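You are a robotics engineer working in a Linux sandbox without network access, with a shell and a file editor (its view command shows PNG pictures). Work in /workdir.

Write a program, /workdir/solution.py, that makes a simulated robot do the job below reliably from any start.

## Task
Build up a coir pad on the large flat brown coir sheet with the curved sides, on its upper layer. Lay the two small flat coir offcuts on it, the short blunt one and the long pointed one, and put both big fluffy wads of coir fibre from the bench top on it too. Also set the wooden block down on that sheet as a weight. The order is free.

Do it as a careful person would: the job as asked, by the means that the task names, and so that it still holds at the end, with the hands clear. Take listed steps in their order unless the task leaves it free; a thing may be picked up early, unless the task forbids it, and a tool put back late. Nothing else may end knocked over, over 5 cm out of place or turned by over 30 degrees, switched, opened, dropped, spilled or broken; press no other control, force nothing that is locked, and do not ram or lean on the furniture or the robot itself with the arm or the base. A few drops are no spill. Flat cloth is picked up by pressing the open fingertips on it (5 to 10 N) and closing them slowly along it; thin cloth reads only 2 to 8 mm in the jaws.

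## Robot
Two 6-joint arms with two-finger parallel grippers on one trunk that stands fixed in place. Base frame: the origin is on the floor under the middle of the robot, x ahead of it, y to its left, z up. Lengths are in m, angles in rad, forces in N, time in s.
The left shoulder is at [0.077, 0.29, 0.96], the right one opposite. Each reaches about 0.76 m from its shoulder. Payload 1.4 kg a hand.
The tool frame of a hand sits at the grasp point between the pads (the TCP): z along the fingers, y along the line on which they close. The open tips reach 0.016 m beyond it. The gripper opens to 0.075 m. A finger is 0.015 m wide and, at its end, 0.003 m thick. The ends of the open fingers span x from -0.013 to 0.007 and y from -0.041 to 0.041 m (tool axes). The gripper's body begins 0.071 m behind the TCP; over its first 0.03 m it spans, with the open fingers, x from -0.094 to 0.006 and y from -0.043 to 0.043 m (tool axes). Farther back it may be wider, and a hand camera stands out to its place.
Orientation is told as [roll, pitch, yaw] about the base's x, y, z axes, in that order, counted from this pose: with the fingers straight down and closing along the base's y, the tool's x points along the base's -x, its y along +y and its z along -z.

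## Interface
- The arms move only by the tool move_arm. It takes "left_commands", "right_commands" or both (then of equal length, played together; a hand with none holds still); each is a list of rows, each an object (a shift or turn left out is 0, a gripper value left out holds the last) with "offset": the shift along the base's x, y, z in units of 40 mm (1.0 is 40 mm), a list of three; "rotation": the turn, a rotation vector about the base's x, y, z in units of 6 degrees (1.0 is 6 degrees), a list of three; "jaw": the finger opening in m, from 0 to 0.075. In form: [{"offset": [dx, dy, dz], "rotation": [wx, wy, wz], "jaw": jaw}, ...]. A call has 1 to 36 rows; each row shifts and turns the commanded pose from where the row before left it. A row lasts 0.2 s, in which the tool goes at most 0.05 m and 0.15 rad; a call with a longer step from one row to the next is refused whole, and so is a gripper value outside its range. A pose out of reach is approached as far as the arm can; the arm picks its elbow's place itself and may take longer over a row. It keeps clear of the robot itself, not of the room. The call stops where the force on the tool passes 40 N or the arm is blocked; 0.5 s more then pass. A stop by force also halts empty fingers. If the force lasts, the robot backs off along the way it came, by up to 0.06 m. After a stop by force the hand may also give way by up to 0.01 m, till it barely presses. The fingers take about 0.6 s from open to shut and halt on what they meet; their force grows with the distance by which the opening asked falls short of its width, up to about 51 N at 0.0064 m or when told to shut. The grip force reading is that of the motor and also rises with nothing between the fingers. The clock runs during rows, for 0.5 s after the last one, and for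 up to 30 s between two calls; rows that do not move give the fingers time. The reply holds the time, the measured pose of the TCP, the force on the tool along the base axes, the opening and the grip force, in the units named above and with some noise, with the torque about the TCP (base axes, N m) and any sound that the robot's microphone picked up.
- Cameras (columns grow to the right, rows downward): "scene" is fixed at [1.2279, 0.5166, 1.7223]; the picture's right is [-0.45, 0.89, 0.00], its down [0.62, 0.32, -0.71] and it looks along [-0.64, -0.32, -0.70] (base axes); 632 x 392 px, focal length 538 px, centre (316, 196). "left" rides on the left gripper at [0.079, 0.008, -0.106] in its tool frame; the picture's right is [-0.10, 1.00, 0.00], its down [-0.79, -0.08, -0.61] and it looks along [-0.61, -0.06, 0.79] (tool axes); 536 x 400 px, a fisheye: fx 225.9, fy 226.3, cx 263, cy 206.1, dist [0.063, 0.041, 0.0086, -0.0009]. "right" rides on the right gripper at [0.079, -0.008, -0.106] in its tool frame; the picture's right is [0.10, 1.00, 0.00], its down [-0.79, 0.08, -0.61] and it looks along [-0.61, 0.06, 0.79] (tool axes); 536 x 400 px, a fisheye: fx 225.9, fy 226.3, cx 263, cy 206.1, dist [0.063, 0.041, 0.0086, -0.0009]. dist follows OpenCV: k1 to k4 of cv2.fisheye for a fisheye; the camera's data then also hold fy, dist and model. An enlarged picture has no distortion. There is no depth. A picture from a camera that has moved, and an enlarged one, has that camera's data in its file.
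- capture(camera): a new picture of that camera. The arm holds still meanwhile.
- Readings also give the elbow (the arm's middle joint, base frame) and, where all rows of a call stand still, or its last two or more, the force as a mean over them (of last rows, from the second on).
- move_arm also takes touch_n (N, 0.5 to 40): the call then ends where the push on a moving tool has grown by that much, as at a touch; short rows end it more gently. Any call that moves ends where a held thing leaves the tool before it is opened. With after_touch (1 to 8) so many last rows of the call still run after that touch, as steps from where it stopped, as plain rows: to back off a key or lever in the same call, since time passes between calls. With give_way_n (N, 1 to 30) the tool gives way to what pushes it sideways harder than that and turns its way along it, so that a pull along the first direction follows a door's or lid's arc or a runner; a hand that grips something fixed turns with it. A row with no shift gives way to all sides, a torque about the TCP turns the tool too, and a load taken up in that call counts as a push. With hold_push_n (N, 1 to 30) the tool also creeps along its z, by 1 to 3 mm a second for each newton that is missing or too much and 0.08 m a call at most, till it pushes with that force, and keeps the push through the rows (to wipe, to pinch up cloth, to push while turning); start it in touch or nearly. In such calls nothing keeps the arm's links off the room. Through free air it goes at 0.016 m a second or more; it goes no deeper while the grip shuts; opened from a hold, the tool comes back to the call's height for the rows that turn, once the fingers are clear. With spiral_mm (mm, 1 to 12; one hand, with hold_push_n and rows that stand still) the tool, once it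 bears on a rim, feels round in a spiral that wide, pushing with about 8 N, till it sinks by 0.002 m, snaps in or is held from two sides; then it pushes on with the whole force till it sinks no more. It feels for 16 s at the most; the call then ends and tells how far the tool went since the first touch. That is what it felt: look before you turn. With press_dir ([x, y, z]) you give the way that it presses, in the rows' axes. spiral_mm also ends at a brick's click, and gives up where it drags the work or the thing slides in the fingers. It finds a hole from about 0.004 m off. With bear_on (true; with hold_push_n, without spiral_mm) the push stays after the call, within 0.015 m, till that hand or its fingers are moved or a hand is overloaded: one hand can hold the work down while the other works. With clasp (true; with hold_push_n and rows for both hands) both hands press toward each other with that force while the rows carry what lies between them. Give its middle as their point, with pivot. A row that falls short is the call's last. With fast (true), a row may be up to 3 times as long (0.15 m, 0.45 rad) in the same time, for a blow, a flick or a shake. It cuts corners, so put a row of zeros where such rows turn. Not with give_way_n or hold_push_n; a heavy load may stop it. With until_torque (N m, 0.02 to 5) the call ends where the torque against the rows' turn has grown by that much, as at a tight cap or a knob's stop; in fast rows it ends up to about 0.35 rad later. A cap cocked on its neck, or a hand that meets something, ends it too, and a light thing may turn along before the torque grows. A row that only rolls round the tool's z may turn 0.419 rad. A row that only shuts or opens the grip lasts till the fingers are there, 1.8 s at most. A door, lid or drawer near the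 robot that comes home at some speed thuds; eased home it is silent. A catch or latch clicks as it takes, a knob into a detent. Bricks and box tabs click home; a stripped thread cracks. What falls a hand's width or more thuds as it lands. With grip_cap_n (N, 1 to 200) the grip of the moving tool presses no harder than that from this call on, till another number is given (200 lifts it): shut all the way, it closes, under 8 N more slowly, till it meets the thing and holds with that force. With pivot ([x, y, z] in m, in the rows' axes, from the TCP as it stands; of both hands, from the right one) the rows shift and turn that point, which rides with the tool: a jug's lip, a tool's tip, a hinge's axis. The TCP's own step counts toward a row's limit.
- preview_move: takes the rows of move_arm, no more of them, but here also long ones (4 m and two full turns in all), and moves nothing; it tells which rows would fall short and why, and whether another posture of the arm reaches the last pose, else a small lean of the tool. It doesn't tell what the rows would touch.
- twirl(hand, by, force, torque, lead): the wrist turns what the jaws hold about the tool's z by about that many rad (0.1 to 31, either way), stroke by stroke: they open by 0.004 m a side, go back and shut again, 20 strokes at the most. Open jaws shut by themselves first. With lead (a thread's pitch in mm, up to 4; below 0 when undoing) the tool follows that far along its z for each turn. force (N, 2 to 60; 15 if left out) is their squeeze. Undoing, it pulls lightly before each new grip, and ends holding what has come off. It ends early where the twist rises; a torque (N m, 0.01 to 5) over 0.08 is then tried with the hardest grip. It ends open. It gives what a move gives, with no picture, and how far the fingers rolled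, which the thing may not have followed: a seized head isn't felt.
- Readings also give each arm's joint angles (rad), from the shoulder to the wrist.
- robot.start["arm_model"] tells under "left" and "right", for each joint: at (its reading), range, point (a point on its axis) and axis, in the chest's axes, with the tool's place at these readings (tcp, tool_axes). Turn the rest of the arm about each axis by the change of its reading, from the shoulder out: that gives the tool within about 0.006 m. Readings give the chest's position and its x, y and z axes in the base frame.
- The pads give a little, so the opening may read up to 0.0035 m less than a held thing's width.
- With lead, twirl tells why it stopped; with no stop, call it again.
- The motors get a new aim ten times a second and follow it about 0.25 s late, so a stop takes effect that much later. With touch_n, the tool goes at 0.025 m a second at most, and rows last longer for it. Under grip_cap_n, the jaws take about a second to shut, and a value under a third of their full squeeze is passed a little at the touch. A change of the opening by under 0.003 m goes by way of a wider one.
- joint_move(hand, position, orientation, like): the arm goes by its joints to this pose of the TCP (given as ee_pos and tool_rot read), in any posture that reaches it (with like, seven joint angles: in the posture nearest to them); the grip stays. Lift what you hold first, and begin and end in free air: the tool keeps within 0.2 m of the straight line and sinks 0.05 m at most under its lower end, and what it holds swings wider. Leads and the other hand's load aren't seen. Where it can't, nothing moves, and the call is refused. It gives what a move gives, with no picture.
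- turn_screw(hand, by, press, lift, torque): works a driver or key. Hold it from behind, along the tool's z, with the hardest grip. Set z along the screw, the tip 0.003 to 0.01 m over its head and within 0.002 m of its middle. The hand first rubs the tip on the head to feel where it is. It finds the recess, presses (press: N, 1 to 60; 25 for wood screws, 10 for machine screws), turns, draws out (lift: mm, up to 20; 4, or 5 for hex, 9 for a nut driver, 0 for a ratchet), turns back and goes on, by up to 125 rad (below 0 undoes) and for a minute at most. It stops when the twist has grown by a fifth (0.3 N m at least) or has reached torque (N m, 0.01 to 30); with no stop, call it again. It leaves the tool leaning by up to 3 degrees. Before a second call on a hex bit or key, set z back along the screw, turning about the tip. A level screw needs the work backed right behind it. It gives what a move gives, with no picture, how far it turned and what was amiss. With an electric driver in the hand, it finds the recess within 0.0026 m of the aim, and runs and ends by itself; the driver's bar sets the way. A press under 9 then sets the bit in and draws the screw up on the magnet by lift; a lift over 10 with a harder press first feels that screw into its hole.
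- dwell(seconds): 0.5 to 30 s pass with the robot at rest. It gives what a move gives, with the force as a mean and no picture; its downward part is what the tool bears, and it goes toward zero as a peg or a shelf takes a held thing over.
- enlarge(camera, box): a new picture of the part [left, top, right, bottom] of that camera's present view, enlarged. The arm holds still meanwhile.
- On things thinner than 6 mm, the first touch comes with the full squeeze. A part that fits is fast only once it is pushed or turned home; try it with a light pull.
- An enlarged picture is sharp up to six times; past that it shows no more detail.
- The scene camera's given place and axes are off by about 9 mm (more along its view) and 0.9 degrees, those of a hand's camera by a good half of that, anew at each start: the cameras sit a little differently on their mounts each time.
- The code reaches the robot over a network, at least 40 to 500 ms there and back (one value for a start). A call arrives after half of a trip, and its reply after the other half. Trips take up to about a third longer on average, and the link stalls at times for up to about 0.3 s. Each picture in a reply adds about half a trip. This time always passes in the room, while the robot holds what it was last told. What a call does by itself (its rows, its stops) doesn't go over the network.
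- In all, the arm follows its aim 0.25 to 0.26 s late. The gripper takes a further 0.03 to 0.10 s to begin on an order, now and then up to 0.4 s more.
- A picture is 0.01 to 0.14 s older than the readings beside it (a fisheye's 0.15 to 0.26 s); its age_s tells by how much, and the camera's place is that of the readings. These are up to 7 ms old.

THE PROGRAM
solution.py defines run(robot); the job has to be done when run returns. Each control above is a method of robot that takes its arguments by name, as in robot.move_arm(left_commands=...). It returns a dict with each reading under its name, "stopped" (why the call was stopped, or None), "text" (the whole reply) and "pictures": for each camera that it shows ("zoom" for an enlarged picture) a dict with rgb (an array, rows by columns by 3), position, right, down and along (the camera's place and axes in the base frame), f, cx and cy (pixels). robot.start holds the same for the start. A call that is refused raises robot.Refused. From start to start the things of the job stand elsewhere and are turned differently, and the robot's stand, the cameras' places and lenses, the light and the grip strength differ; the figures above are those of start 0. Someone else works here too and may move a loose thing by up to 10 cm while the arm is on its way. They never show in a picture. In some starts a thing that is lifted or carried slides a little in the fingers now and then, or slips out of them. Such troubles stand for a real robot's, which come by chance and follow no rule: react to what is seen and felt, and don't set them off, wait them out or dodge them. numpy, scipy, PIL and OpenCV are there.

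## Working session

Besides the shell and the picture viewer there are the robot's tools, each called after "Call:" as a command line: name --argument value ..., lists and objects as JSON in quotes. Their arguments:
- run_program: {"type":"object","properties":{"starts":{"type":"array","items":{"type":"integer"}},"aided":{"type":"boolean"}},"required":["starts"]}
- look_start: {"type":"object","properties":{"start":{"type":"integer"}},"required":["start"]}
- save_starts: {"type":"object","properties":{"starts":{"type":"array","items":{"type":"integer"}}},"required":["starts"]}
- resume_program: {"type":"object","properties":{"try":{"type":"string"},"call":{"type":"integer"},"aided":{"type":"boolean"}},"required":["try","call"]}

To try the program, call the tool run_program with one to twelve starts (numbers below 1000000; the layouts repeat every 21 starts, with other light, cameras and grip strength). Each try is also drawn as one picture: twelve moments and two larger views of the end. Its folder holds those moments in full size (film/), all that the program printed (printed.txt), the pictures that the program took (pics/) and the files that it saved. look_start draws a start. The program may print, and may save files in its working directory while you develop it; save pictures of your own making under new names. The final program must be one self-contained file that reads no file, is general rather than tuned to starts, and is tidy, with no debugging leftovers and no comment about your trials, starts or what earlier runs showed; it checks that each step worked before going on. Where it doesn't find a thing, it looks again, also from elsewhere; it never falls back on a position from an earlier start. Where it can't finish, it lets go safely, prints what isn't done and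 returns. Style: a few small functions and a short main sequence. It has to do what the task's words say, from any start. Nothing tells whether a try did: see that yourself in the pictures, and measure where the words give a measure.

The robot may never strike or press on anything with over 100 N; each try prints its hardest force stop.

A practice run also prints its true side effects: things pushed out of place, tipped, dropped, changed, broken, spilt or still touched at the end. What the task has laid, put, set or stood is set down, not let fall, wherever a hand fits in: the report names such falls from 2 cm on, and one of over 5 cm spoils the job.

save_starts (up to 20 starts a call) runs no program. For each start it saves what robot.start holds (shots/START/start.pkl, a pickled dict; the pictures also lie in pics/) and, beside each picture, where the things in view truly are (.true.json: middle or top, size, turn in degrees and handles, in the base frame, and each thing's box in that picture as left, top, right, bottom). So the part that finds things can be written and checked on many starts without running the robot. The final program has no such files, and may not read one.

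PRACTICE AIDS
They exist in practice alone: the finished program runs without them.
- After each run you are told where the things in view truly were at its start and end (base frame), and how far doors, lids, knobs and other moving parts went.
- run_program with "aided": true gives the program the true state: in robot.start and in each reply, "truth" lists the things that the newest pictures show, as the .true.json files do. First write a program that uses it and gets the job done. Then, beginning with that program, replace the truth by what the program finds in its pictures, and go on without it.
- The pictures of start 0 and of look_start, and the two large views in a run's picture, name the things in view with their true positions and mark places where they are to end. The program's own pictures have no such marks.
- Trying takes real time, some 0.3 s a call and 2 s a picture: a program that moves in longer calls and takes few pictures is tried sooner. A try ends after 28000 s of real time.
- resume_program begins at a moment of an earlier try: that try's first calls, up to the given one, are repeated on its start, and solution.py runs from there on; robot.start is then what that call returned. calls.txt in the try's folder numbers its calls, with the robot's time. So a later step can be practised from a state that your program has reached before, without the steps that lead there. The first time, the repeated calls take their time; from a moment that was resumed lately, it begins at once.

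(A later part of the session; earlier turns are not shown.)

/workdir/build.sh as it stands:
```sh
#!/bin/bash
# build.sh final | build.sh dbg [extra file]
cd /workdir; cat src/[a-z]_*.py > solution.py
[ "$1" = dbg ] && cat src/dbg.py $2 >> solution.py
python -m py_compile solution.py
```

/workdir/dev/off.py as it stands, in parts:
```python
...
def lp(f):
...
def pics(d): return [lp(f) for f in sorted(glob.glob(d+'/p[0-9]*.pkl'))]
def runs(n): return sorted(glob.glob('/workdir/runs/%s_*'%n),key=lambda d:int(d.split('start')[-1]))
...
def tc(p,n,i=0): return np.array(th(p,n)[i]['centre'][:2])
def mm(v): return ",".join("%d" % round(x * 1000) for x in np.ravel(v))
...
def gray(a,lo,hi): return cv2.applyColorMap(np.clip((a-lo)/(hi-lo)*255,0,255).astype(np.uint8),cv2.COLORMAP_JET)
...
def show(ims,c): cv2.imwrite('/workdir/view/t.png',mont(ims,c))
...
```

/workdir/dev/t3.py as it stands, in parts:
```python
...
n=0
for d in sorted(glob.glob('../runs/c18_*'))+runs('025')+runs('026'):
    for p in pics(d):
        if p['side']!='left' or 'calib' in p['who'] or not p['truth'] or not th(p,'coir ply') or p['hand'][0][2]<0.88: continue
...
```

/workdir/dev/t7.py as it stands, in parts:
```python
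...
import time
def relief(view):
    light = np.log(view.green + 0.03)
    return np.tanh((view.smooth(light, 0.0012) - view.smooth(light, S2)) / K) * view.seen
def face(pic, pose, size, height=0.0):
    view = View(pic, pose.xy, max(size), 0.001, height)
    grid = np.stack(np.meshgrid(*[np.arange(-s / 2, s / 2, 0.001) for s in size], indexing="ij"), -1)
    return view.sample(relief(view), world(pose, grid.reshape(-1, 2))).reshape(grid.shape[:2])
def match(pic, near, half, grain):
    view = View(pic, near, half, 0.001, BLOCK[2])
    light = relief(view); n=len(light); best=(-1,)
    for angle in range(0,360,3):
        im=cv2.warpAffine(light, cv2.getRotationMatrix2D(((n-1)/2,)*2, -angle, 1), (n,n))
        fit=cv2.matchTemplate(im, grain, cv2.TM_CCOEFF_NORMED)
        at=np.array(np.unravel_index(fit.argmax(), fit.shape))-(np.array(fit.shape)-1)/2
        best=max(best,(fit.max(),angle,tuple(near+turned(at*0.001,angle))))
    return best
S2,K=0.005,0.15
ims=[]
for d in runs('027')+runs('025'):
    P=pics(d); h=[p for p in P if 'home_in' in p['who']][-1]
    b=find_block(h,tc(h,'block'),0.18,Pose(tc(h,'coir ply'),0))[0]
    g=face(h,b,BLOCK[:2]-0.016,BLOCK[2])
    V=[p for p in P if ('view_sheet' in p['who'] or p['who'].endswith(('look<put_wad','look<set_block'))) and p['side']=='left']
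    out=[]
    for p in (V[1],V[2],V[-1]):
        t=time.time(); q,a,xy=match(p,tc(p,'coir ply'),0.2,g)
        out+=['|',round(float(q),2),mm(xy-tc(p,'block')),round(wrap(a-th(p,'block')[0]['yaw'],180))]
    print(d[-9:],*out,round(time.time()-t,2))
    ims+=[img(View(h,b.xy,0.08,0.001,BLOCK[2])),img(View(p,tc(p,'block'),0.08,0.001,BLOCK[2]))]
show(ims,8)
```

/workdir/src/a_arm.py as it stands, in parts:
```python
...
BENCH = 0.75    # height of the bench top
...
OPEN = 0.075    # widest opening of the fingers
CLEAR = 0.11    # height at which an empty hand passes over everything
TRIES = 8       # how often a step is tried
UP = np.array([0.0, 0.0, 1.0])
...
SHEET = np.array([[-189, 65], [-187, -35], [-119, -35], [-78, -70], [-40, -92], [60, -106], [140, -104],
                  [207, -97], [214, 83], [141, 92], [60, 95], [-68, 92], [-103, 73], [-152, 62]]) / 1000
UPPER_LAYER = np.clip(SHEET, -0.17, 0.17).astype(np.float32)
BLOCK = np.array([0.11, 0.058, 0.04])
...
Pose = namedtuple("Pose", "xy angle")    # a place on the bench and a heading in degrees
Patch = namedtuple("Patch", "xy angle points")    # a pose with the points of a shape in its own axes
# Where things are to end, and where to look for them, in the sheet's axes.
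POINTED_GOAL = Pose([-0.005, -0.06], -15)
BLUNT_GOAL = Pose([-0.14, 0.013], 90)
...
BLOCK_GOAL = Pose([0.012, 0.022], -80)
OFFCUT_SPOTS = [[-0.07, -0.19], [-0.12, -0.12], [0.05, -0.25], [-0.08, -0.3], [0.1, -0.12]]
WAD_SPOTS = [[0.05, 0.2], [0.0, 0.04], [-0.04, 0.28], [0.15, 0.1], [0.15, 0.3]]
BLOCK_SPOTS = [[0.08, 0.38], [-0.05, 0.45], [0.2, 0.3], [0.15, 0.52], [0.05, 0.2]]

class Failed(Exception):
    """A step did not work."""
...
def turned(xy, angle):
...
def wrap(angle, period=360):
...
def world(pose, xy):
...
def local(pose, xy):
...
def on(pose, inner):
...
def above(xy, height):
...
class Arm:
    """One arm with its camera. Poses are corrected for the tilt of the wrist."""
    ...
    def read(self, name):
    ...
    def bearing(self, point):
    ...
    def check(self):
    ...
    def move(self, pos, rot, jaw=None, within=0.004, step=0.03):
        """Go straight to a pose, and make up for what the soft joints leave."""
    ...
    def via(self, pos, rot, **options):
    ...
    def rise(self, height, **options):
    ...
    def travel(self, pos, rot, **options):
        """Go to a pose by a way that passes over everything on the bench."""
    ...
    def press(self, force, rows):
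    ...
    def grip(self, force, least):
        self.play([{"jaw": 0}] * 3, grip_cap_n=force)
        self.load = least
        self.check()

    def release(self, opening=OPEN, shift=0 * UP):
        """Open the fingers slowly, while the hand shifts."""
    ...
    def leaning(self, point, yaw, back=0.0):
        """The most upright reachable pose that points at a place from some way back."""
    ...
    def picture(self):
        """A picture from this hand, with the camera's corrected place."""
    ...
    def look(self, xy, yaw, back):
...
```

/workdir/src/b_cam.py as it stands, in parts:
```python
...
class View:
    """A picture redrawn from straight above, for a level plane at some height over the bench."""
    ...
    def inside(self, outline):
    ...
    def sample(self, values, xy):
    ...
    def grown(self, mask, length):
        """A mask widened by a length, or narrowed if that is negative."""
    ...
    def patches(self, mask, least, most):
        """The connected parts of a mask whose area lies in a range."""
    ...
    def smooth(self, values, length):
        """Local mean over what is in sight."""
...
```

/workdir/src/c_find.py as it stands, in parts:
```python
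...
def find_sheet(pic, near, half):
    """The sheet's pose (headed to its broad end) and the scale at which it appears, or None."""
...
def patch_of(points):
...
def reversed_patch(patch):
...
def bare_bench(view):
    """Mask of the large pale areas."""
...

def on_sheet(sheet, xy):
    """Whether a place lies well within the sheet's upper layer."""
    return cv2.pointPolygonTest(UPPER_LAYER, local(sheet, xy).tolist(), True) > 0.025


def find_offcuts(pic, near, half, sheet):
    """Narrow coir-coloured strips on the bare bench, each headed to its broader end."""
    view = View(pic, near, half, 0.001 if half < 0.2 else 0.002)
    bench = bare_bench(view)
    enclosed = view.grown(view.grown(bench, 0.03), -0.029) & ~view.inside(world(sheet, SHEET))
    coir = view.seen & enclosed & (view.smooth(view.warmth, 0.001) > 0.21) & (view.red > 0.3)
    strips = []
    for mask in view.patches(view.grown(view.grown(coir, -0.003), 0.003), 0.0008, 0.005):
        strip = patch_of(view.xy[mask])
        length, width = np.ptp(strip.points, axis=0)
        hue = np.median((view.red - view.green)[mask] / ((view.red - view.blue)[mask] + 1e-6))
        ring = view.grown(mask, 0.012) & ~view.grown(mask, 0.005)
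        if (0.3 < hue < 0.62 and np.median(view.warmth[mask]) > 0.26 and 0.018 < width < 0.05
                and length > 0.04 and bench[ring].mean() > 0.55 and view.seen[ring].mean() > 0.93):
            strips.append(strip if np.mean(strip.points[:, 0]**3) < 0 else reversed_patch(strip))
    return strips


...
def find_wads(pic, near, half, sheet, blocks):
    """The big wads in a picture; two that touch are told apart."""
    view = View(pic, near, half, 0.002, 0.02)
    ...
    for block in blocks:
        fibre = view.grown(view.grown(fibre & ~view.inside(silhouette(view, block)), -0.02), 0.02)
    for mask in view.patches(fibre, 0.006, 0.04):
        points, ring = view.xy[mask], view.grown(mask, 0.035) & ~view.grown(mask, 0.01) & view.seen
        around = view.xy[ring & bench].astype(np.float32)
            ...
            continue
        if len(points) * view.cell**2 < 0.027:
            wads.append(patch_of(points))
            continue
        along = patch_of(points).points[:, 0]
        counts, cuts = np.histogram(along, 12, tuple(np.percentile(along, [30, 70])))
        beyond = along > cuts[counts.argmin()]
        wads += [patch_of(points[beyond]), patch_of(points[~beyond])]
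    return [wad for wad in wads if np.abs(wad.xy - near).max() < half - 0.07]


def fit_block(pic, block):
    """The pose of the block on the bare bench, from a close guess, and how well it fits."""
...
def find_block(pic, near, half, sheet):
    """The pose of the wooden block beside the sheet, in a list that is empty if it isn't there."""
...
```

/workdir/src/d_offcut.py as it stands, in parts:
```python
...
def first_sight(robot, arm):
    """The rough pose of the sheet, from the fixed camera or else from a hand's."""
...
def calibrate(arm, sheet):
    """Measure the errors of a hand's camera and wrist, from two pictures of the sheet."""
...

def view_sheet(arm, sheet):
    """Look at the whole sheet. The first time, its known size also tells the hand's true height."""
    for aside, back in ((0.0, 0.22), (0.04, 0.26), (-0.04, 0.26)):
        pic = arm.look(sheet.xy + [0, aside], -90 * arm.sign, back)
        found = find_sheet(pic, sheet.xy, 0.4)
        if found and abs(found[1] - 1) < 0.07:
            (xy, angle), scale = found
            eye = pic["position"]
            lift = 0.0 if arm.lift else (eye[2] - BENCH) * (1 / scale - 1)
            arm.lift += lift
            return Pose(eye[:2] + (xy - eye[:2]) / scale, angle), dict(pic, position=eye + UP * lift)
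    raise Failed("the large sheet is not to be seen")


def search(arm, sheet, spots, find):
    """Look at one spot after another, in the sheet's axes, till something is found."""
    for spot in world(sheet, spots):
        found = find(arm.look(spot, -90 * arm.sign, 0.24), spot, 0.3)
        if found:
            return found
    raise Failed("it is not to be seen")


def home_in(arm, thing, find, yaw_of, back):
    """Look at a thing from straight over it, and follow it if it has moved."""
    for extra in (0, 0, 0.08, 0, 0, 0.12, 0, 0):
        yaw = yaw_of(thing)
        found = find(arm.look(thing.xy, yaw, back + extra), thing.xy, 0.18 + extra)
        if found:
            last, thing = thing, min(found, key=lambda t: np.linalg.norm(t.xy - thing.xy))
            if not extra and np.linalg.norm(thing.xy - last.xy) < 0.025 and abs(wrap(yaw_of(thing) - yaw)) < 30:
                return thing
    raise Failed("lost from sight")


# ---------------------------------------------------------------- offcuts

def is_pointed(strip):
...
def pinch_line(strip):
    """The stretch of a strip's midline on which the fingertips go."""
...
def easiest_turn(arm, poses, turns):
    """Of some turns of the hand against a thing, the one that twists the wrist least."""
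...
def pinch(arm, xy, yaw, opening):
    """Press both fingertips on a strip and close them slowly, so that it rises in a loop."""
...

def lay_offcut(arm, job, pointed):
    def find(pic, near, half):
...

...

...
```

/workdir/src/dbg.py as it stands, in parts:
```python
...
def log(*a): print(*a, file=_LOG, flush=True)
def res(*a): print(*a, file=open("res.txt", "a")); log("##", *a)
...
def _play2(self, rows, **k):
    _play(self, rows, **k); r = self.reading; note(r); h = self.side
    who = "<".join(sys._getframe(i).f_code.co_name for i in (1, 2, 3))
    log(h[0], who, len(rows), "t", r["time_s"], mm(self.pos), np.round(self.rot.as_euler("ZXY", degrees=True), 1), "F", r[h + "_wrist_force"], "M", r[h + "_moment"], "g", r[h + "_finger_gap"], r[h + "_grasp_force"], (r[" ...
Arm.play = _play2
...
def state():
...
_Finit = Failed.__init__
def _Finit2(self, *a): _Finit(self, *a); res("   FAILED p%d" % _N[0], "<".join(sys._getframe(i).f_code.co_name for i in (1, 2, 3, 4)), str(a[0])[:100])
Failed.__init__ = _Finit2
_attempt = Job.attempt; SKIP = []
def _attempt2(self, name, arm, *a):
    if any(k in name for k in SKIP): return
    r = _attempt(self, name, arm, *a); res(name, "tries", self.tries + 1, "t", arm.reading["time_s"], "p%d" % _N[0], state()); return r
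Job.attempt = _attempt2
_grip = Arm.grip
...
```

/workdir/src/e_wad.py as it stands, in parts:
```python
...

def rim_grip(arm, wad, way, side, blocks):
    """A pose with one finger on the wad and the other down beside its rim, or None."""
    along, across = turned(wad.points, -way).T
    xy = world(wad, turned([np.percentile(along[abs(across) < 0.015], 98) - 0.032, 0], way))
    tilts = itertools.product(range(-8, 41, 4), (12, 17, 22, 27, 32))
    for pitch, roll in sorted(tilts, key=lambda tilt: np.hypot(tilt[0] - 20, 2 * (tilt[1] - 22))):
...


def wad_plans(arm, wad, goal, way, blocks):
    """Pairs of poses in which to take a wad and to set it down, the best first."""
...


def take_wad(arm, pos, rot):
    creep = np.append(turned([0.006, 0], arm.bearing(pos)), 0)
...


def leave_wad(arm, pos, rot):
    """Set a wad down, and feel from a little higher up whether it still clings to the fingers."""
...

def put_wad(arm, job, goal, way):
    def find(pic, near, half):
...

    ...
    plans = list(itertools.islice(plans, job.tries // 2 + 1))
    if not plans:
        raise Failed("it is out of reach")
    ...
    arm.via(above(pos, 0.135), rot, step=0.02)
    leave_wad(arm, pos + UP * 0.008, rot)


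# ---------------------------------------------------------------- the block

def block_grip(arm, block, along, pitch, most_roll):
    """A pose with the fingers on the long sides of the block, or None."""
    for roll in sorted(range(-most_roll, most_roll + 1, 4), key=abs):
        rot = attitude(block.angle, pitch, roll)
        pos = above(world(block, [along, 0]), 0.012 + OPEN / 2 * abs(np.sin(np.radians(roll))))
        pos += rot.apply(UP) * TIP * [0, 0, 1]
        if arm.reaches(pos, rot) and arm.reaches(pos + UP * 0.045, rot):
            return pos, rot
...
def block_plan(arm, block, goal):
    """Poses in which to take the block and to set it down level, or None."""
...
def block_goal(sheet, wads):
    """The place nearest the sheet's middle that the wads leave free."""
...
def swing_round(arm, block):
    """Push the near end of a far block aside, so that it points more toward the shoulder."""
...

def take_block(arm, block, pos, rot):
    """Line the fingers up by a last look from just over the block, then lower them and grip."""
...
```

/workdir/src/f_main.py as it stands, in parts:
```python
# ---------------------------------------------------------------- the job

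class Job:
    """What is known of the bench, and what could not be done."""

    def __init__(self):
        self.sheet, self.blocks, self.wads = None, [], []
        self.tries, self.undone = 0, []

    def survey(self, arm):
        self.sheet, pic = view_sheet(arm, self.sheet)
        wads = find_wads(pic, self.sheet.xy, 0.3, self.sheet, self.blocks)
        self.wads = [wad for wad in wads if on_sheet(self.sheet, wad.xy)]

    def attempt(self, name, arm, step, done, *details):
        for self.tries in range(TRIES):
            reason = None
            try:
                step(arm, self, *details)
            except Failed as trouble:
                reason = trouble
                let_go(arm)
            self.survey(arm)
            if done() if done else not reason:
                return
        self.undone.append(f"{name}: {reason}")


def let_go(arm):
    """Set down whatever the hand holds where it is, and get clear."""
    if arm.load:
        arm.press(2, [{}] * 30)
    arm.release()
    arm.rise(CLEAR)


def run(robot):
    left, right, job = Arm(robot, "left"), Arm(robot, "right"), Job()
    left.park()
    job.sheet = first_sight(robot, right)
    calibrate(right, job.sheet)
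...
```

View /workdir/view/t.png

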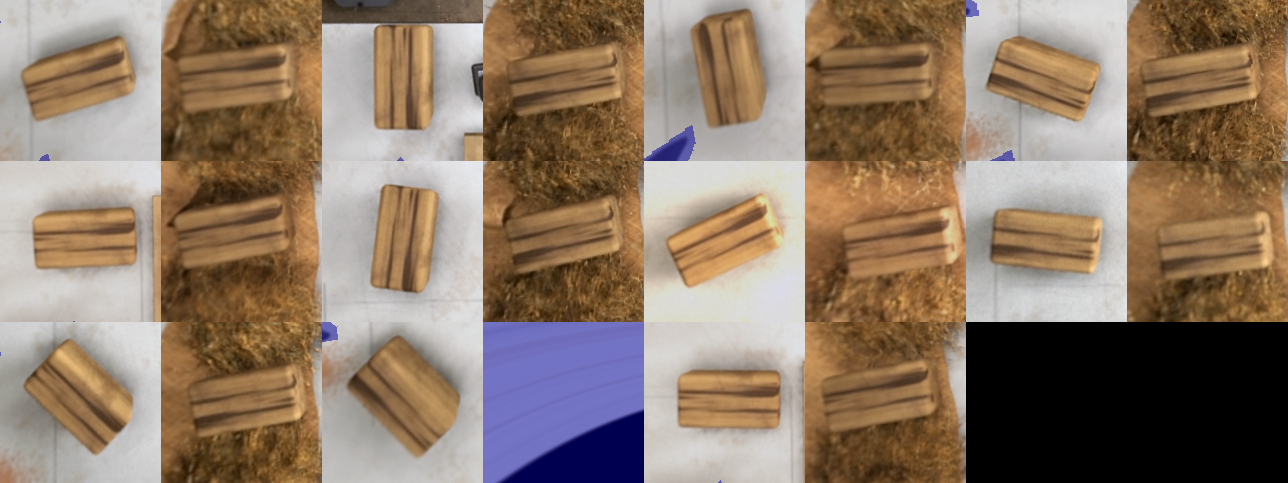

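```bash
cd /workdir/dev; sed -i 's/fit=cv2.matchTemplate(im, grain, cv2.TM_CCOEFF_NORMED)/fit=1-cv2.matchTemplate(im, grain, cv2.TM_SQDIFF)\/np.sum(grain**2)/' t7.py; python t7.py
```

```text
27_start3 | 0.36 9,-387 -13 | 0.36 9,-386 -13 | 0.89 -4,-4 5 0.3
27_start5 | 0.37 251,-429 -90 | 0.37 251,-430 -90 | 0.76 5,-6 -2 0.28
27_start9 | 0.4 -101,-377 38 | 0.38 -104,-378 38 | 0.6 -4,-14 -6 0.31
7_start10 | 0.34 -112,-424 -72 | 0.29 -183,-421 -81 | 0.73 -5,-3 -1 0.26
7_start19 | 0.33 123,-477 4 | 0.32 123,-478 4 | 0.77 -7,-19 5 0.27
7_start20 | 0.4 211,-353 -82 | 0.38 208,-354 -82 | 0.84 -2,-6 0 0.27
25_start1 | 0.3 98,-419 -20 | 0.27 -70,-318 76 | 0.96 3,13 -1 0.31
25_start4 | 0.32 10,-258 -76 | 0.33 -127,-521 8 | 0.96 4,6 0 0.28
25_start7 | 0.39 19,-287 46 | 0.32 30,-283 43 | 0.74 7,-3 -2 0.28
25_start9 | 0.42 -117,-367 44 | 0.34 -202,-434 -37 | 0.34 -202,-434 -37 0.28
5_start19 | 0.31 135,-474 10 | 0.35 143,-466 13 | 0.82 -5,-15 5 0.27
```

```bash
cd /workdir && python - <<'E'
s=open('src/a_arm.py').read()
a=s.index('POINTED_GOAL'); b=s.index('OFFCUT_SPOTS')
s=s[:a]+'''POINTED_GOAL = Pose([0.008, -0.064], -10)
BLUNT_GOAL = Pose([-0.132, 0.013], 90)
NEAR_WAD_GOAL = Pose([-0.066, 0.015], 90)
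FAR_WAD_GOAL = Pose([0.122, 0.008], -80)
BLOCK_GOAL = Pose([0.018, 0.022], -80)
'''+s[b:]
s=s.replace('''        self.load = least
        self.check()
''','''        self.load = max(least, self.gap - 0.015)
        self.check()
''')
s=s.replace('TRIES = 8       #','TRIES = 10      #')
open('src/a_arm.py','w').write(s)

s=open('src/c_find.py').read()
s=s.replace('''def on_sheet(sheet, xy):
    """Whether a place lies well within the sheet's upper layer."""
    return cv2.pointPolygonTest(UPPER_LAYER, local(sheet, xy).tolist(), True) > 0.025
''','''def on_sheet(sheet, xy, margin=0.025):
    """Whether a place lies within the sheet's upper layer, by a margin."""
    return cv2.pointPolygonTest(UPPER_LAYER, local(sheet, xy).tolist(), True) > margin
''')
s=s.replace('''    bench = bare_bench(view)
    enclosed = view.grown(view.grown(bench, 0.03), -0.029) & ~view.inside(world(sheet, SHEET))
''','''    covered = view.grown(view.inside(world(sheet, SHEET)), 0.006)
    bench = bare_bench(view) | covered
    enclosed = view.grown(view.grown(bench, 0.03), -0.029) & ~covered
''')
s=s.replace('''        if (0.3 < hue < 0.62 and np.median(view.warmth[mask]) > 0.26 and 0.018 < width < 0.05
                and length > 0.04 and bench[ring].mean() > 0.55 and view.seen[ring].mean() > 0.93):
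''','''        coir_like = 0.3 < hue < 0.62 and np.median(view.warmth[mask]) > 0.26
        strip_like = 0.018 < width < 0.05 and 0.04 < length < 0.19 and view.grown(mask, -0.008).any()
        if coir_like and strip_like and bench[ring].mean() > 0.55 and view.seen[ring].mean() > 0.93:
''')
s=s.rstrip('\n')+'''


def relief(view):
    """The light and dark of a view at the scale of wood grain, from -1 to 1."""
    light = np.log(view.green + 0.03)
    return np.tanh((view.smooth(light, 0.0012) - view.smooth(light, 0.005)) / 0.15) * view.seen


def cut_out(view, values, pose, size):
    """The values within a rectangle, millimetre by millimetre in its own axes."""
    grid = np.stack(np.meshgrid(*[np.arange(-s / 2, s / 2, 0.001) for s in size], indexing="ij"), -1)
    return view.sample(values, world(pose, grid.reshape(-1, 2))).reshape(grid.shape[:2])


def block_grain(pic, block):
    view = View(pic, block.xy, 0.1, 0.001, BLOCK[2])
    return cut_out(view, relief(view), block, BLOCK[:2] - 0.016)


def find_grain(pic, near, half, grain):
    """The pose of the block, known by the grain of its top, in a list that may be empty."""
    shades = relief(View(pic, near, half, 0.001, BLOCK[2]))
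    middle, least, found = (len(shades) - 1) / 2, 0.5 * np.sum(grain**2), []
    for angle in range(-180, 180, 3):
        turn = cv2.getRotationMatrix2D((middle, middle), -angle, 1)
        misfit = cv2.matchTemplate(cv2.warpAffine(shades, turn, shades.shape), grain, cv2.TM_SQDIFF)
        if misfit.min() < least:
            cell = np.unravel_index(misfit.argmin(), misfit.shape) - (np.array(misfit.shape) - 1) / 2
            least, found = misfit.min(), [Pose(near + turned(cell * 0.001, angle), angle)]
    return found


def sheet_face(pic, sheet):
    """The brightness of the sheet in its own axes, and a mask of its upper layer."""
    view = View(pic, sheet.xy, 0.26, 0.001)
    inner = view.grown(view.inside(world(sheet, UPPER_LAYER)) & view.seen, -0.008)
    return [cut_out(view, values.astype(np.float32), sheet, (0.4, 0.24))
            for values in (np.log(view.green + 0.03), inner)]


def new_area(before, after):
    """The area over which the upper layer looks different in two of its faces."""
    (old, _), (new, inner) = before, after
    blur = lambda values, width: cv2.GaussianBlur(values * inner, (0, 0), width) / (
        cv2.GaussianBlur(inner, (0, 0), width) + 1e-3)
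    grey = [np.clip(128 + 400 * (face - blur(face, 12)), 0, 255).astype(np.uint8) for face in (new, old)]
    flow = cv2.calcOpticalFlowFarneback(*grey, None, 0.5, 3, 61, 3, 5, 1.1, 0)
    old = ndimage.map_coordinates(old, np.indices(old.shape) + np.moveaxis(flow, -1, 0)[::-1], order=1)
    change = blur(abs(blur(new - old, 1.5) - blur(new - old, 12)), 5)
    return np.sum((change > 0.06) * inner) * 1e-6


'''
open('src/c_find.py','w').write(s)
E
cd dev; cat > t6.py <<'E'
from off import *
import inspect
src=open('../src/c_find.py').read(); src=src[src.index('def new_area'):].replace('return np.sum((change > 0.06) * inner) * 1e-6','return change*inner'); exec(src)
ims=[]
for d in runs(sys.argv[1]):
    P=[p for p in pics(d) if 'view_sheet' in p['who'] and p['side']=='right']
    G=[sheet_face(p,find_sheet(p,p['hand'][0][:2],0.4)[0]) for p in P]
    out=[]
    for a,b in zip(G,G[1:]):
        e=new_area(a,b); out+=['|',round(float(e.max()),3),int((e>0.05).sum()),int((e>0.06).sum()),int((e>0.08).sum())]
        ims+=[cv2.cvtColor(np.clip(np.exp(b[0])*300,0,255).astype(np.uint8),8),gray(e,0,0.1)]
    print(d[-8:],*out)
show([cv2.resize(i,None,fx=.55,fy=.55) for i in ims],10)
E
python t6.py 027; cat evo.py
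```

```text
7_start3 | 0.141 2263 1270 609 | 0.217 2623 2244 1654
7_start5 | 0.195 2811 2303 1513 | 0.317 2653 2333 1794
7_start9 | 0.291 8815 6751 3257 | 0.316 2886 2338 1722
_start10 | 0.257 4464 3556 2158 | 0.312 3047 2685 2092
_start19 | 0.302 5566 4653 3139 | 0.276 3181 2441 1506
_start20 | 0.201 2878 2353 1774 | 0.054 102 0 0 | 0.196 2285 1759 1289
from off import *
bad=[];n=0
for d in runs('c18')+runs('019')+runs('020')+runs('021')+sum([runs(a) for a in sys.argv[1:]],[]):
  for i,p in enumerate(pics(d)):
    if p['side']!='right' or not('home_in' in p['who'] or i==3): continue
    P=Pose(tc(p,'ply'),0)
    c,h=(P.xy+[0,-0.2],0.3) if i==3 else (p['hand'][0][:2],0.16)
    f=find_offcuts(p,c,h,P); n+=1
    T=[o for o in th(p,'offcut') if o['top_z']<0.753]
    miss=[o['name'][:4] for o in T if (i==3 or np.linalg.norm(o['centre'][:2]-c)<0.04) and not any(np.linalg.norm(s.xy-o['centre'][:2])<0.03 for s in f)]
    false=[mm(s.xy) for s in f if not any(np.linalg.norm(s.xy-o['centre'][:2])<0.03 for o in th(p,'offcut'))]
    L=[mm(np.ptp(s.points,axis=0)) for s in f]
    if miss or false:
        print(p['file'][-22:],miss,false,L); v=View(p,c,h,h/150); bad.append(lab(img(v),p['file'][-20:]))
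print(n)
if bad: show(bad[:12],4)
```

View /workdir/view/t.png

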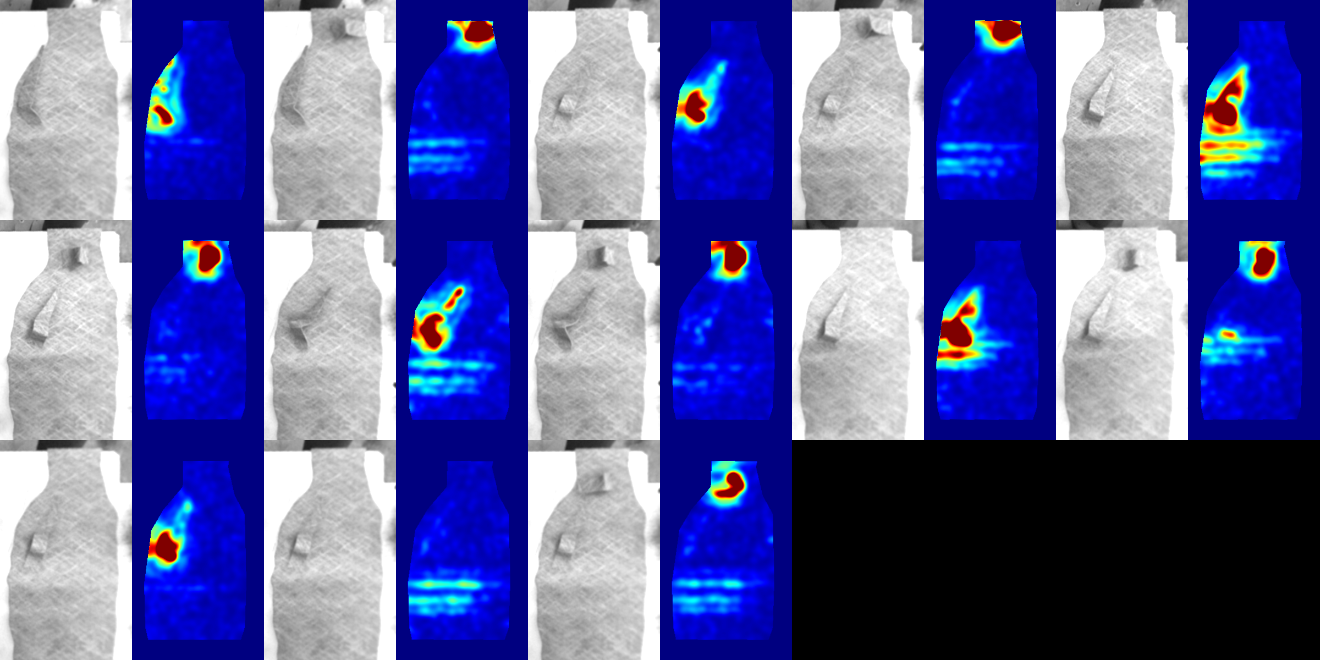

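```bash
cd /workdir && python - <<'E'
s=open('src/c_find.py').read()
s=s.replace('''def new_area(before, after):
    """The area over which the upper layer looks different in two of its faces."""
    (old, _), (new, inner) = before, after
    blur = lambda values, width: cv2.GaussianBlur(values * inner, (0, 0), width) / (
        cv2.GaussianBlur(inner, (0, 0), width) + 1e-3)
''','''def something_new(before, after):
    """Whether a later face of the sheet shows a thing on its upper layer that an earlier one doesn't."""
    def blur(values, width):
        return cv2.GaussianBlur(values * inner, (0, 0), width) / (cv2.GaussianBlur(inner, (0, 0), width) + 1e-3)

    (old, _), (new, inner) = before, after
''').replace('return np.sum((change > 0.06) * inner) * 1e-6','return np.sum((change > 0.075) * inner) > 300')
open('src/c_find.py','w').write(s)

s=open('src/d_offcut.py').read()
a=s.index('def view_sheet'); b=s.index('def home_in')
s=s[:a]+'''def view_sheet(arm, sheet):
    """Look at the whole sheet. Gives its pose, the picture, and the error of the hand's height."""
    for aside, back in ((0.0, 0.22), (0.04, 0.26), (-0.04, 0.26)):
        pic = arm.look(sheet.xy + [0, aside], -90 * arm.sign, back)
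        found = find_sheet(pic, sheet.xy, 0.4)
        if found and abs(found[1] - 1) < 0.07:
            return found[0], pic, (pic["position"][2] - BENCH) * (1 / found[1] - 1)
    raise Failed("the large sheet is not to be seen")


def search(arm, sheet, spots, find):
    """Look at one spot after another, in the sheet's axes, and list what the first good look shows."""
    for spot in world(sheet, spots):
        found = find(arm.look(spot, -90 * arm.sign, 0.24), spot, 0.3)
        if found:
            return found
    return []


def choose(things, key):
    if not things:
        raise Failed("it is not to be seen")
    return min(things, key=key)


'''+s[b:]
a=s.index('def home_in'); b=s.index('# ---------------------------------------------------------------- offcuts')
s=s[:a]+'''def home_in(arm, thing, find, yaw_of, back):
    """Look at a thing from straight over it, and follow it if it has moved. Gives it and the picture."""
    for extra in (0, 0, 0.08, 0, 0, 0.12, 0, 0):
        yaw = yaw_of(thing)
        pic = arm.look(thing.xy, yaw, back + extra)
        found = find(pic, thing.xy, 0.18 + extra)
        if found:
            last, thing = thing, choose(found, lambda t: np.linalg.norm(t.xy - thing.xy))
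            if not extra and np.linalg.norm(thing.xy - last.xy) < 0.025 and abs(wrap(yaw_of(thing) - yaw)) < 30:
                return thing, pic
    raise Failed("it was lost from sight")


'''+s[b:]
a=s.index('def lay_offcut')
s=s[:a]+'''def lay_offcut(arm, job):
    """Take the longest offcut that is on the bench to the sheet."""
    def turn(pose):
        return easiest_turn(arm, [pose, goal] if pointed else [pose], (90, -90))

    strip = choose(search(arm, job.sheet, OFFCUT_SPOTS, job.loose_offcuts), lambda s: -np.ptp(s.points[:, 0]))
    pointed = is_pointed(strip)
    goal = on(job.sheet, POINTED_GOAL if pointed else BLUNT_GOAL)
    strip, _ = home_in(arm, strip, job.loose_offcuts, lambda s: wrap(s.angle + turn(s)), 0.085)
    line = pinch_line(strip)
    pinch(arm, line.xy, wrap(line.angle + turn(strip)), min(OPEN, np.ptp(strip.points[:, 0]) - 0.008))
    height, lead = (0.08, 0.02) if pointed else (0.055, 0.0)
    pos, rot = arm.leaning(above(goal.xy, 0.03), wrap(goal.angle + turn(strip if pointed else goal)))
    arm.rise(height, step=0.015)
    arm.via(above(world(goal, [-lead, 0]), height), rot, step=0.02)
    arm.move(pos, rot, step=0.012)
    arm.release(0.04)
    arm.rise(0.07, step=0.015)


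def check_offcut(arm, job):
    face = sheet_face(job.survey(arm), job.sheet)
    if not something_new(job.face, face):
        raise Failed("it is not to be seen on the sheet")
    if job.number == 2 and search(arm, job.sheet, OFFCUT_SPOTS[:2], job.loose_offcuts):
        raise Failed("it is still on the bench")
    job.face = face


'''
open('src/d_offcut.py','w').write(s)

s=open('src/e_wad.py').read()
s=s.replace('''def rim_grip(arm, wad, way, side, blocks):
    """A pose with one finger on the wad and the other down beside its rim, or None."""
    along, across = turned(wad.points, -way).T
    xy = world(wad, turned([np.percentile(along[abs(across) < 0.015], 98) - 0.032, 0], way))
    tilts''','''def rim_point(wad, way):
    """The place just inside a wad's rim in some direction of its own axes."""
    along, across = turned(wad.points, -way).T
    return world(wad, turned([np.percentile(along[abs(across) < 0.015], 98) - 0.032, 0], way))


def rim_grip(arm, wad, way, side, blocks):
    """A pose with one finger on the wad and the other down beside its rim, or None."""
    xy = rim_point(wad, way)
    tilts''')
a=s.index('def wad_plans'); b=s.index('def take_wad')
s=s[:a]+'''def wad_plans(arm, job, wad, goal, way):
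    """Pairs of poses in which to take a wad and to set it down, the best first."""
    if abs(wrap(wad.angle - goal.angle)) > 90:
        wad = reversed_patch(wad)
    inward = -turned([1, 0], arm.bearing(goal.xy))
    changes = sorted(itertools.product((0, 0.012, 0.024), range(-30, 31, 10)),
                     key=lambda change: 1000 * change[0] + abs(change[1]))
    ways = sorted(way + np.array([0, 30, -30, 180, 60, -60, 90, -90]),
                  key=lambda way: on_sheet(job.sheet, rim_point(wad, way), -0.01))
    for way, side in itertools.product(ways, (-1, 1)):
        take = rim_grip(arm, wad, way, side, job.blocks)
        for (shift, turn), flip in itertools.product(changes, (0, 180)) if take else ():
            laid = Patch(goal.xy + inward * shift, goal.angle + turn + flip, wad.points)
            put = rim_grip(arm, laid, way, side, job.blocks)
            if put:
                yield take, put
                break


'''+s[b:]
a=s.index('def put_wad'); b=s.index('    if not plans:')
s=s[:a]+'''def put_wad(arm, job):
    """Take the nearest wad that is on the bench to the free end of the sheet."""
    near_end_taken = any(local(job.sheet, wad.xy)[0] < 0.02 for wad in job.wads)
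    goal, way = (FAR_WAD_GOAL, -90) if near_end_taken else (NEAR_WAD_GOAL, 0)
    job.blocks = search(arm, job.sheet, BLOCK_SPOTS, job.loose_block)
    wad = choose(search(arm, job.sheet, WAD_SPOTS, job.loose_wads), lambda w: local(job.sheet, w.xy)[0])
    wad, _ = home_in(arm, wad, job.loose_wads, lambda w: -60, 0.2)
    plans = list(itertools.islice(wad_plans(arm, job, wad, on(job.sheet, goal), way), job.tries // 2 + 1))
'''+s[b:]
s=s.replace('''    leave_wad(arm, pos + UP * 0.008, rot)

''','''    leave_wad(arm, pos + UP * 0.008, rot)


def check_wad(arm, job):
    wads = find_wads(job.survey(arm), job.sheet.xy, 0.3, job.sheet, job.blocks)
    job.wads = [wad for wad in wads if on_sheet(job.sheet, wad.xy)]
    if len(job.wads) < job.number:
        raise Failed("it is not to be seen on the sheet")
    if job.number == 2 and search(arm, job.sheet, WAD_SPOTS[:1], job.loose_wads):
        raise Failed("it is still on the bench")

''')
a=s.index('def take_block')
s=s[:a]+'''def block_offset(arm, block):
    """How far to the side of its supposed place the block appears from just over it."""
    seen, quality = fit_block(arm.picture(), block)
    if quality < 0.8 or np.linalg.norm(seen.xy - block.xy) > 0.03 or abs(seen.angle - block.angle) > 12:
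        raise Failed("it is no longer where it was")
    return np.append(turned([0, local(block, seen.xy)[1]], block.angle), 0)


def take_block(arm, pos, rot):
    arm.move(pos + UP * 0.034, rot, within=0.003)
    for _ in range(2):
        arm.move(pos, rot, step=0.01, within=0.03)
    if arm.pos[2] > pos[2] + 0.012:
        raise Failed("the fingers did not pass it")
    arm.grip(200, BLOCK[2] - 0.008)


def leave_block(arm, pos, rot):
    """Carry the block low, bring it in between the wads, and lower it till the sheet bears it."""
    height = arm.pos[2] - BENCH
    arm.rise(height + 0.035, step=0.012)
    arm.via(above(pos - 0.11 * rot.apply([1, 0, 0]), height + 0.035), rot, step=0.02)
    arm.move(above(pos, height + 0.035), rot, step=0.02)
    arm.move(above(pos, height + 0.01), rot, step=0.01, within=0.008)
    arm.press(3, [{}] * 10)
    arm.check()
    arm.release()
    arm.rise(CLEAR, step=0.015)


def set_block(arm, job):
    """Take the block to the middle of the sheet."""
    goal = block_goal(job.sheet, job.wads)
    block = choose(search(arm, job.sheet, BLOCK_SPOTS, job.loose_block), None)
    block, pic = home_in(arm, block, job.loose_block, lambda b: arm.bearing(b.xy) - 60, 0.17)
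    in_the_open = fit_block(pic, block)[1] > 1.4
    if in_the_open or job.grain is None:
        job.grain = block_grain(pic, block)
    plan = block_plan(arm, block, goal)
    if not plan:
        swing_round(arm, block)
        raise Failed("it is out of reach")
    (pos, rot), put = plan
    arm.travel(pos + UP * 0.045, rot, jaw=OPEN, within=0.003)
    if in_the_open and job.tries % 3 < 2:
        pos = pos + 0.6 * block_offset(arm, block)
    take_block(arm, pos, rot)
    leave_block(arm, *put)


def check_block(arm, job):
    pic = job.survey(arm)
    found = [] if job.grain is None else find_grain(pic, job.sheet.xy, 0.22, job.grain)
    if not found or not on_sheet(job.sheet, found[0].xy, 0.045):
        raise Failed("it is not to be seen on the sheet")


'''
open('src/e_wad.py','w').write(s)

open('src/f_main.py','w').write('''# ---------------------------------------------------------------- the job

class Job:
    """What is known of the bench, and how far the work has got."""

    def __init__(self, robot):
        self.robot = robot
        self.sheet, self.face = None, None    # the sheet's pose, and how it last looked
        self.blocks, self.grain = [], None    # where the block was last seen, and its top
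        self.wads = []                        # the wads on the sheet
        self.number, self.tries = 1, 0        # which thing of its kind is at hand, and which try

    def get_bearings(self, arm):
        self.sheet = self.sheet or first_sight(self.robot, arm)
        calibrate(arm, self.sheet)
        arm.lift += view_sheet(arm, self.sheet)[2]
        self.face = sheet_face(self.survey(arm), self.sheet)

    def survey(self, arm):
        self.sheet, pic, _ = view_sheet(arm, self.sheet)
        return pic

    def loose_offcuts(self, pic, near, half):
        return find_offcuts(pic, near, half, self.sheet)

    def loose_wads(self, pic, near, half):
        return [wad for wad in find_wads(pic, near, half, self.sheet, self.blocks)
                if not on_sheet(self.sheet, wad.xy)
                and all(np.linalg.norm(wad.xy - laid.xy) > 0.07 for laid in self.wads)]

    def loose_block(self, pic, near, half):
        found = find_block(pic, near, half, self.sheet)
        if self.grain is not None and not (found and fit_block(pic, found[0])[1] > 1.4):
            return find_grain(pic, near, half, self.grain) or found
        return found

    def trouble_in(self, action, *details):
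        """Do something, and return what went wrong, if anything."""
        try:
            action(*details)
        except (Failed, self.robot.Refused) as trouble:
            return trouble
        return None

    def attempt(self, arm, step, check):
        """Repeat a step till its check passes. Returns the last trouble if it never does."""
        for self.tries in range(TRIES):
            trouble = self.trouble_in(step, arm, self)
            if trouble:
                self.trouble_in(let_go, arm)
            doubt = self.trouble_in(check, arm, self)
            if not doubt:
                return None
        return trouble or doubt

    def work(self, arm, tasks):
        """Let one arm do its tasks and go back to its side."""
        lost = self.trouble_in(self.get_bearings, arm) and self.trouble_in(self.get_bearings, arm)
        for name, self.number, step, check in tasks:
            trouble = lost or self.attempt(arm, step, check)
            if trouble:
                print(f"Not done: {name} ({trouble}).")
        self.trouble_in(arm.park)


def let_go(arm):
    """Set down whatever the hand holds where it is, and get clear."""
    if arm.load:
        for _ in range(2):
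            arm.press(2, [{}] * 30)
    arm.release()
    arm.rise(CLEAR)


def run(robot):
    left, right, job = Arm(robot, "left"), Arm(robot, "right"), Job(robot)
    job.trouble_in(left.park)
    job.work(right, [("the first offcut", 1, lay_offcut, check_offcut),
                     ("the second offcut", 2, lay_offcut, check_offcut)])
    job.work(left, [("the first wad", 1, put_wad, check_wad),
                    ("the second wad", 2, put_wad, check_wad),
                    ("the block", 1, set_block, check_block)])
''')
s=open('src/a_arm.py').read()
s=s.replace("BLOCK_SPOTS = [[0.08, 0.38], [-0.05, 0.45], [0.2, 0.3], [0.15, 0.52], [0.05, 0.2]]","BLOCK_SPOTS = [[0.08, 0.38], [-0.05, 0.45], [0.2, 0.3], [0.03, 0.12], [0.15, 0.52]]")
open('src/a_arm.py','w').write(s)
s=open('src/dbg.py').read()
a=s.index('def _attempt2'); b=s.index('Job.attempt = ')
s=s[:a]+'''def _attempt2(self, arm, step, check):
    name = step.__name__ + str(self.number)
    if any(k in name for k in SKIP): return
    r = _attempt(self, arm, step, check); res(name, "tries", self.tries + 1, "t", arm.reading["time_s"], "p%d" % _N[0], state()); return r
'''+s[b:]
s=s.replace('for i in (1, 2, 3, 4)), str','for i in (2, 3, 4, 5)), str').replace('_Finit(self, *a); res("   FAILED p%d" % _N[0], "<".join(sys._getframe(i).f_code.co_name for i in (2, 3, 4, 5))','_Finit(self, *a); res("   FAILED p%d" % _N[0], "<".join(sys._getframe(i).f_code.co_name for i in (2, 3, 4, 5, 6))')
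s=s.replace('who = "<".join(sys._getframe(i).f_code.co_name for i in (1, 2, 3))\n    log(h[0]','who = "<".join(sys._getframe(i).f_code.co_name for i in (2, 3, 4))\n    log(h[0]')
open('src/dbg.py','w').write(s)
E
./build.sh dbg && cd dev && python evo.py 022 023 024 027
```

```text
ns/c18_start7/p004.pkl [] ['236,-51'] ['70,41', '126,31', '75,30']
s/c18_start19/p004.pkl ['poin'] ['398,-230'] ['114,27', '73,28']
s/019_start19/p005.pkl ['poin'] ['397,-228'] ['114,30', '76,31']
s/020_start19/p005.pkl ['poin'] ['397,-227'] ['114,30', '76,31']
s/023_start19/p004.pkl ['poin'] ['397,-232'] ['113,27', '72,26']
s/023_start19/p008.pkl ['poin'] ['397,-230'] ['113,30']
171
```

```bash
cd /workdir && python - <<'E'
s=open('src/c_find.py').read()
s=s.replace('view.patches(fibre, 0.006, 0.04)','view.patches(fibre, 0.006, 0.065)')
s=s.replace('''        if len(points) * view.cell**2 < 0.027:
            wads.append(patch_of(points))
            continue
        along = patch_of(points).points[:, 0]
''','''        along = patch_of(points).points[:, 0]
        if len(points) * view.cell**2 < 0.024 or np.ptp(along) < 0.25:
            wads.append(patch_of(points))
            continue
''')
open('src/c_find.py','w').write(s)
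E
./build.sh dbg; cd dev; sed -i "s/runs('025')+runs('026'):/runs('025')+runs('026')+runs('027'):/; s/for p in pics(d):/for p in pics(d)[:26]:/; s/e>0.04:/e>0.035:/" t3.py; python t3.py; cat > t8.py <<'E'
from off import *
p=lp('../runs/c18_start7/p004.pkl'); P=Pose(tc(p,'ply'),0); v=View(p,P.xy+[0,-0.2],0.3,0.002)
for s in find_offcuts(p,P.xy+[0,-0.2],0.3,P): print(mm(s.xy),np.median(v.sample(v.red,world(s,s.points))))
R=[]
for d in runs('c18')+runs('019')+runs('020')+runs('021')+runs('023')+runs('027'):
  for i,p in enumerate(pics(d)):
    if p['side']!='right' or not 'home_in' in p['who']: continue
    c=p['hand'][0][:2]; v=View(p,c,0.18)
    R+=[np.median(v.sample(v.red,world(s,s.points))) for s in find_offcuts(p,c,0.18,Pose(tc(p,'ply'),0))]
print(np.percentile(R,[0,5,50]))
E
python t8.py
```

```text
/c18_start1/p009.pkl look<run false 85,225 53 0.022283999999999998
/025_start1/p007.pkl look<search false -1,210 36 0.006552
/025_start1/p012.pkl look<home_in false -74,50 40 0.011791999999999999
/025_start7/p011.pkl look<search false -37,30 40 0.010176
/025_start9/p011.pkl look<search false -33,19 35 0.01094
025_start19/p011.pkl look<search false -58,32 40 0.0068119999999999995
/026_start9/p011.pkl look<search false -45,18 44 0.007515999999999999
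026_start19/p011.pkl look<search false -48,21 40 0.00686
/027_start3/p020.pkl look<search false 18,13 82 0.03018
/027_start3/p026.pkl look<search false 22,9 77 0.030543999999999998
/027_start5/p013.pkl look<search false 105,229 36 0.01026
/027_start5/p017.pkl look<search false -39,23 39 0.012228
/027_start9/p017.pkl look<search false -37,17 46 0.011295999999999999
/027_start9/p020.pkl look<search false -51,35 36 0.012136
/027_start9/p026.pkl look<search false 49,11 51 0.030948
027_start10/p013.pkl look<search false -9,219 35 0.008296
027_start10/p017.pkl look<search false -30,19 43 0.011352
027_start10/p020.pkl look<search false 39,9 59 0.034648
027_start10/p026.pkl look<search false 40,8 58 0.033159999999999995
027_start19/p017.pkl look<search false -42,19 37 0.009328
027_start19/p020.pkl look<search false -41,21 37 0.01014
027_start20/p020.pkl look<search false -35,14 39 0.012679999999999999
234
236,-51 0.5131005
391,-180 0.862071
480,-251 0.8049784
[0.604 0.626 0.779]
```

```bash
cd /workdir && python - <<'E'
s=open('src/c_find.py').read()
old=s[s.index('        ring = view.grown(mask, 0.012)'):s.index('            strips.append')]
new='''        ring = view.grown(mask, 0.012) & ~view.grown(mask, 0.005) & ~covered
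        coir_like = 0.3 < hue < 0.62 and np.median(view.warmth[mask]) > 0.26
        strip_like = 0.018 < width < 0.05 and 0.04 < length < 0.19 and view.grown(mask, -0.008).any()
        paler = bench & (view.red > np.median(view.red[mask]))
        if coir_like and strip_like and paler[ring].mean() > 0.5 and view.seen[ring].mean() > 0.93:
'''
if 'paler' not in s: s=s.replace(old,new)
open('src/c_find.py','w').write(s)
E
./build.sh dbg && cd dev && python evo.py 022 023 024 027
```

```text
ns/c18_start7/p004.pkl [] ['236,-51'] ['70,41', '126,31', '75,30']
s/c18_start19/p004.pkl ['poin'] ['398,-230'] ['114,27', '73,28']
s/019_start19/p005.pkl ['poin'] ['397,-228'] ['114,30', '76,31']
s/020_start19/p005.pkl ['poin'] ['397,-227'] ['114,30', '76,31']
s/023_start19/p004.pkl ['poin'] ['397,-232'] ['113,27', '72,26']
s/023_start19/p008.pkl ['poin'] ['397,-230'] ['113,30']
171
```

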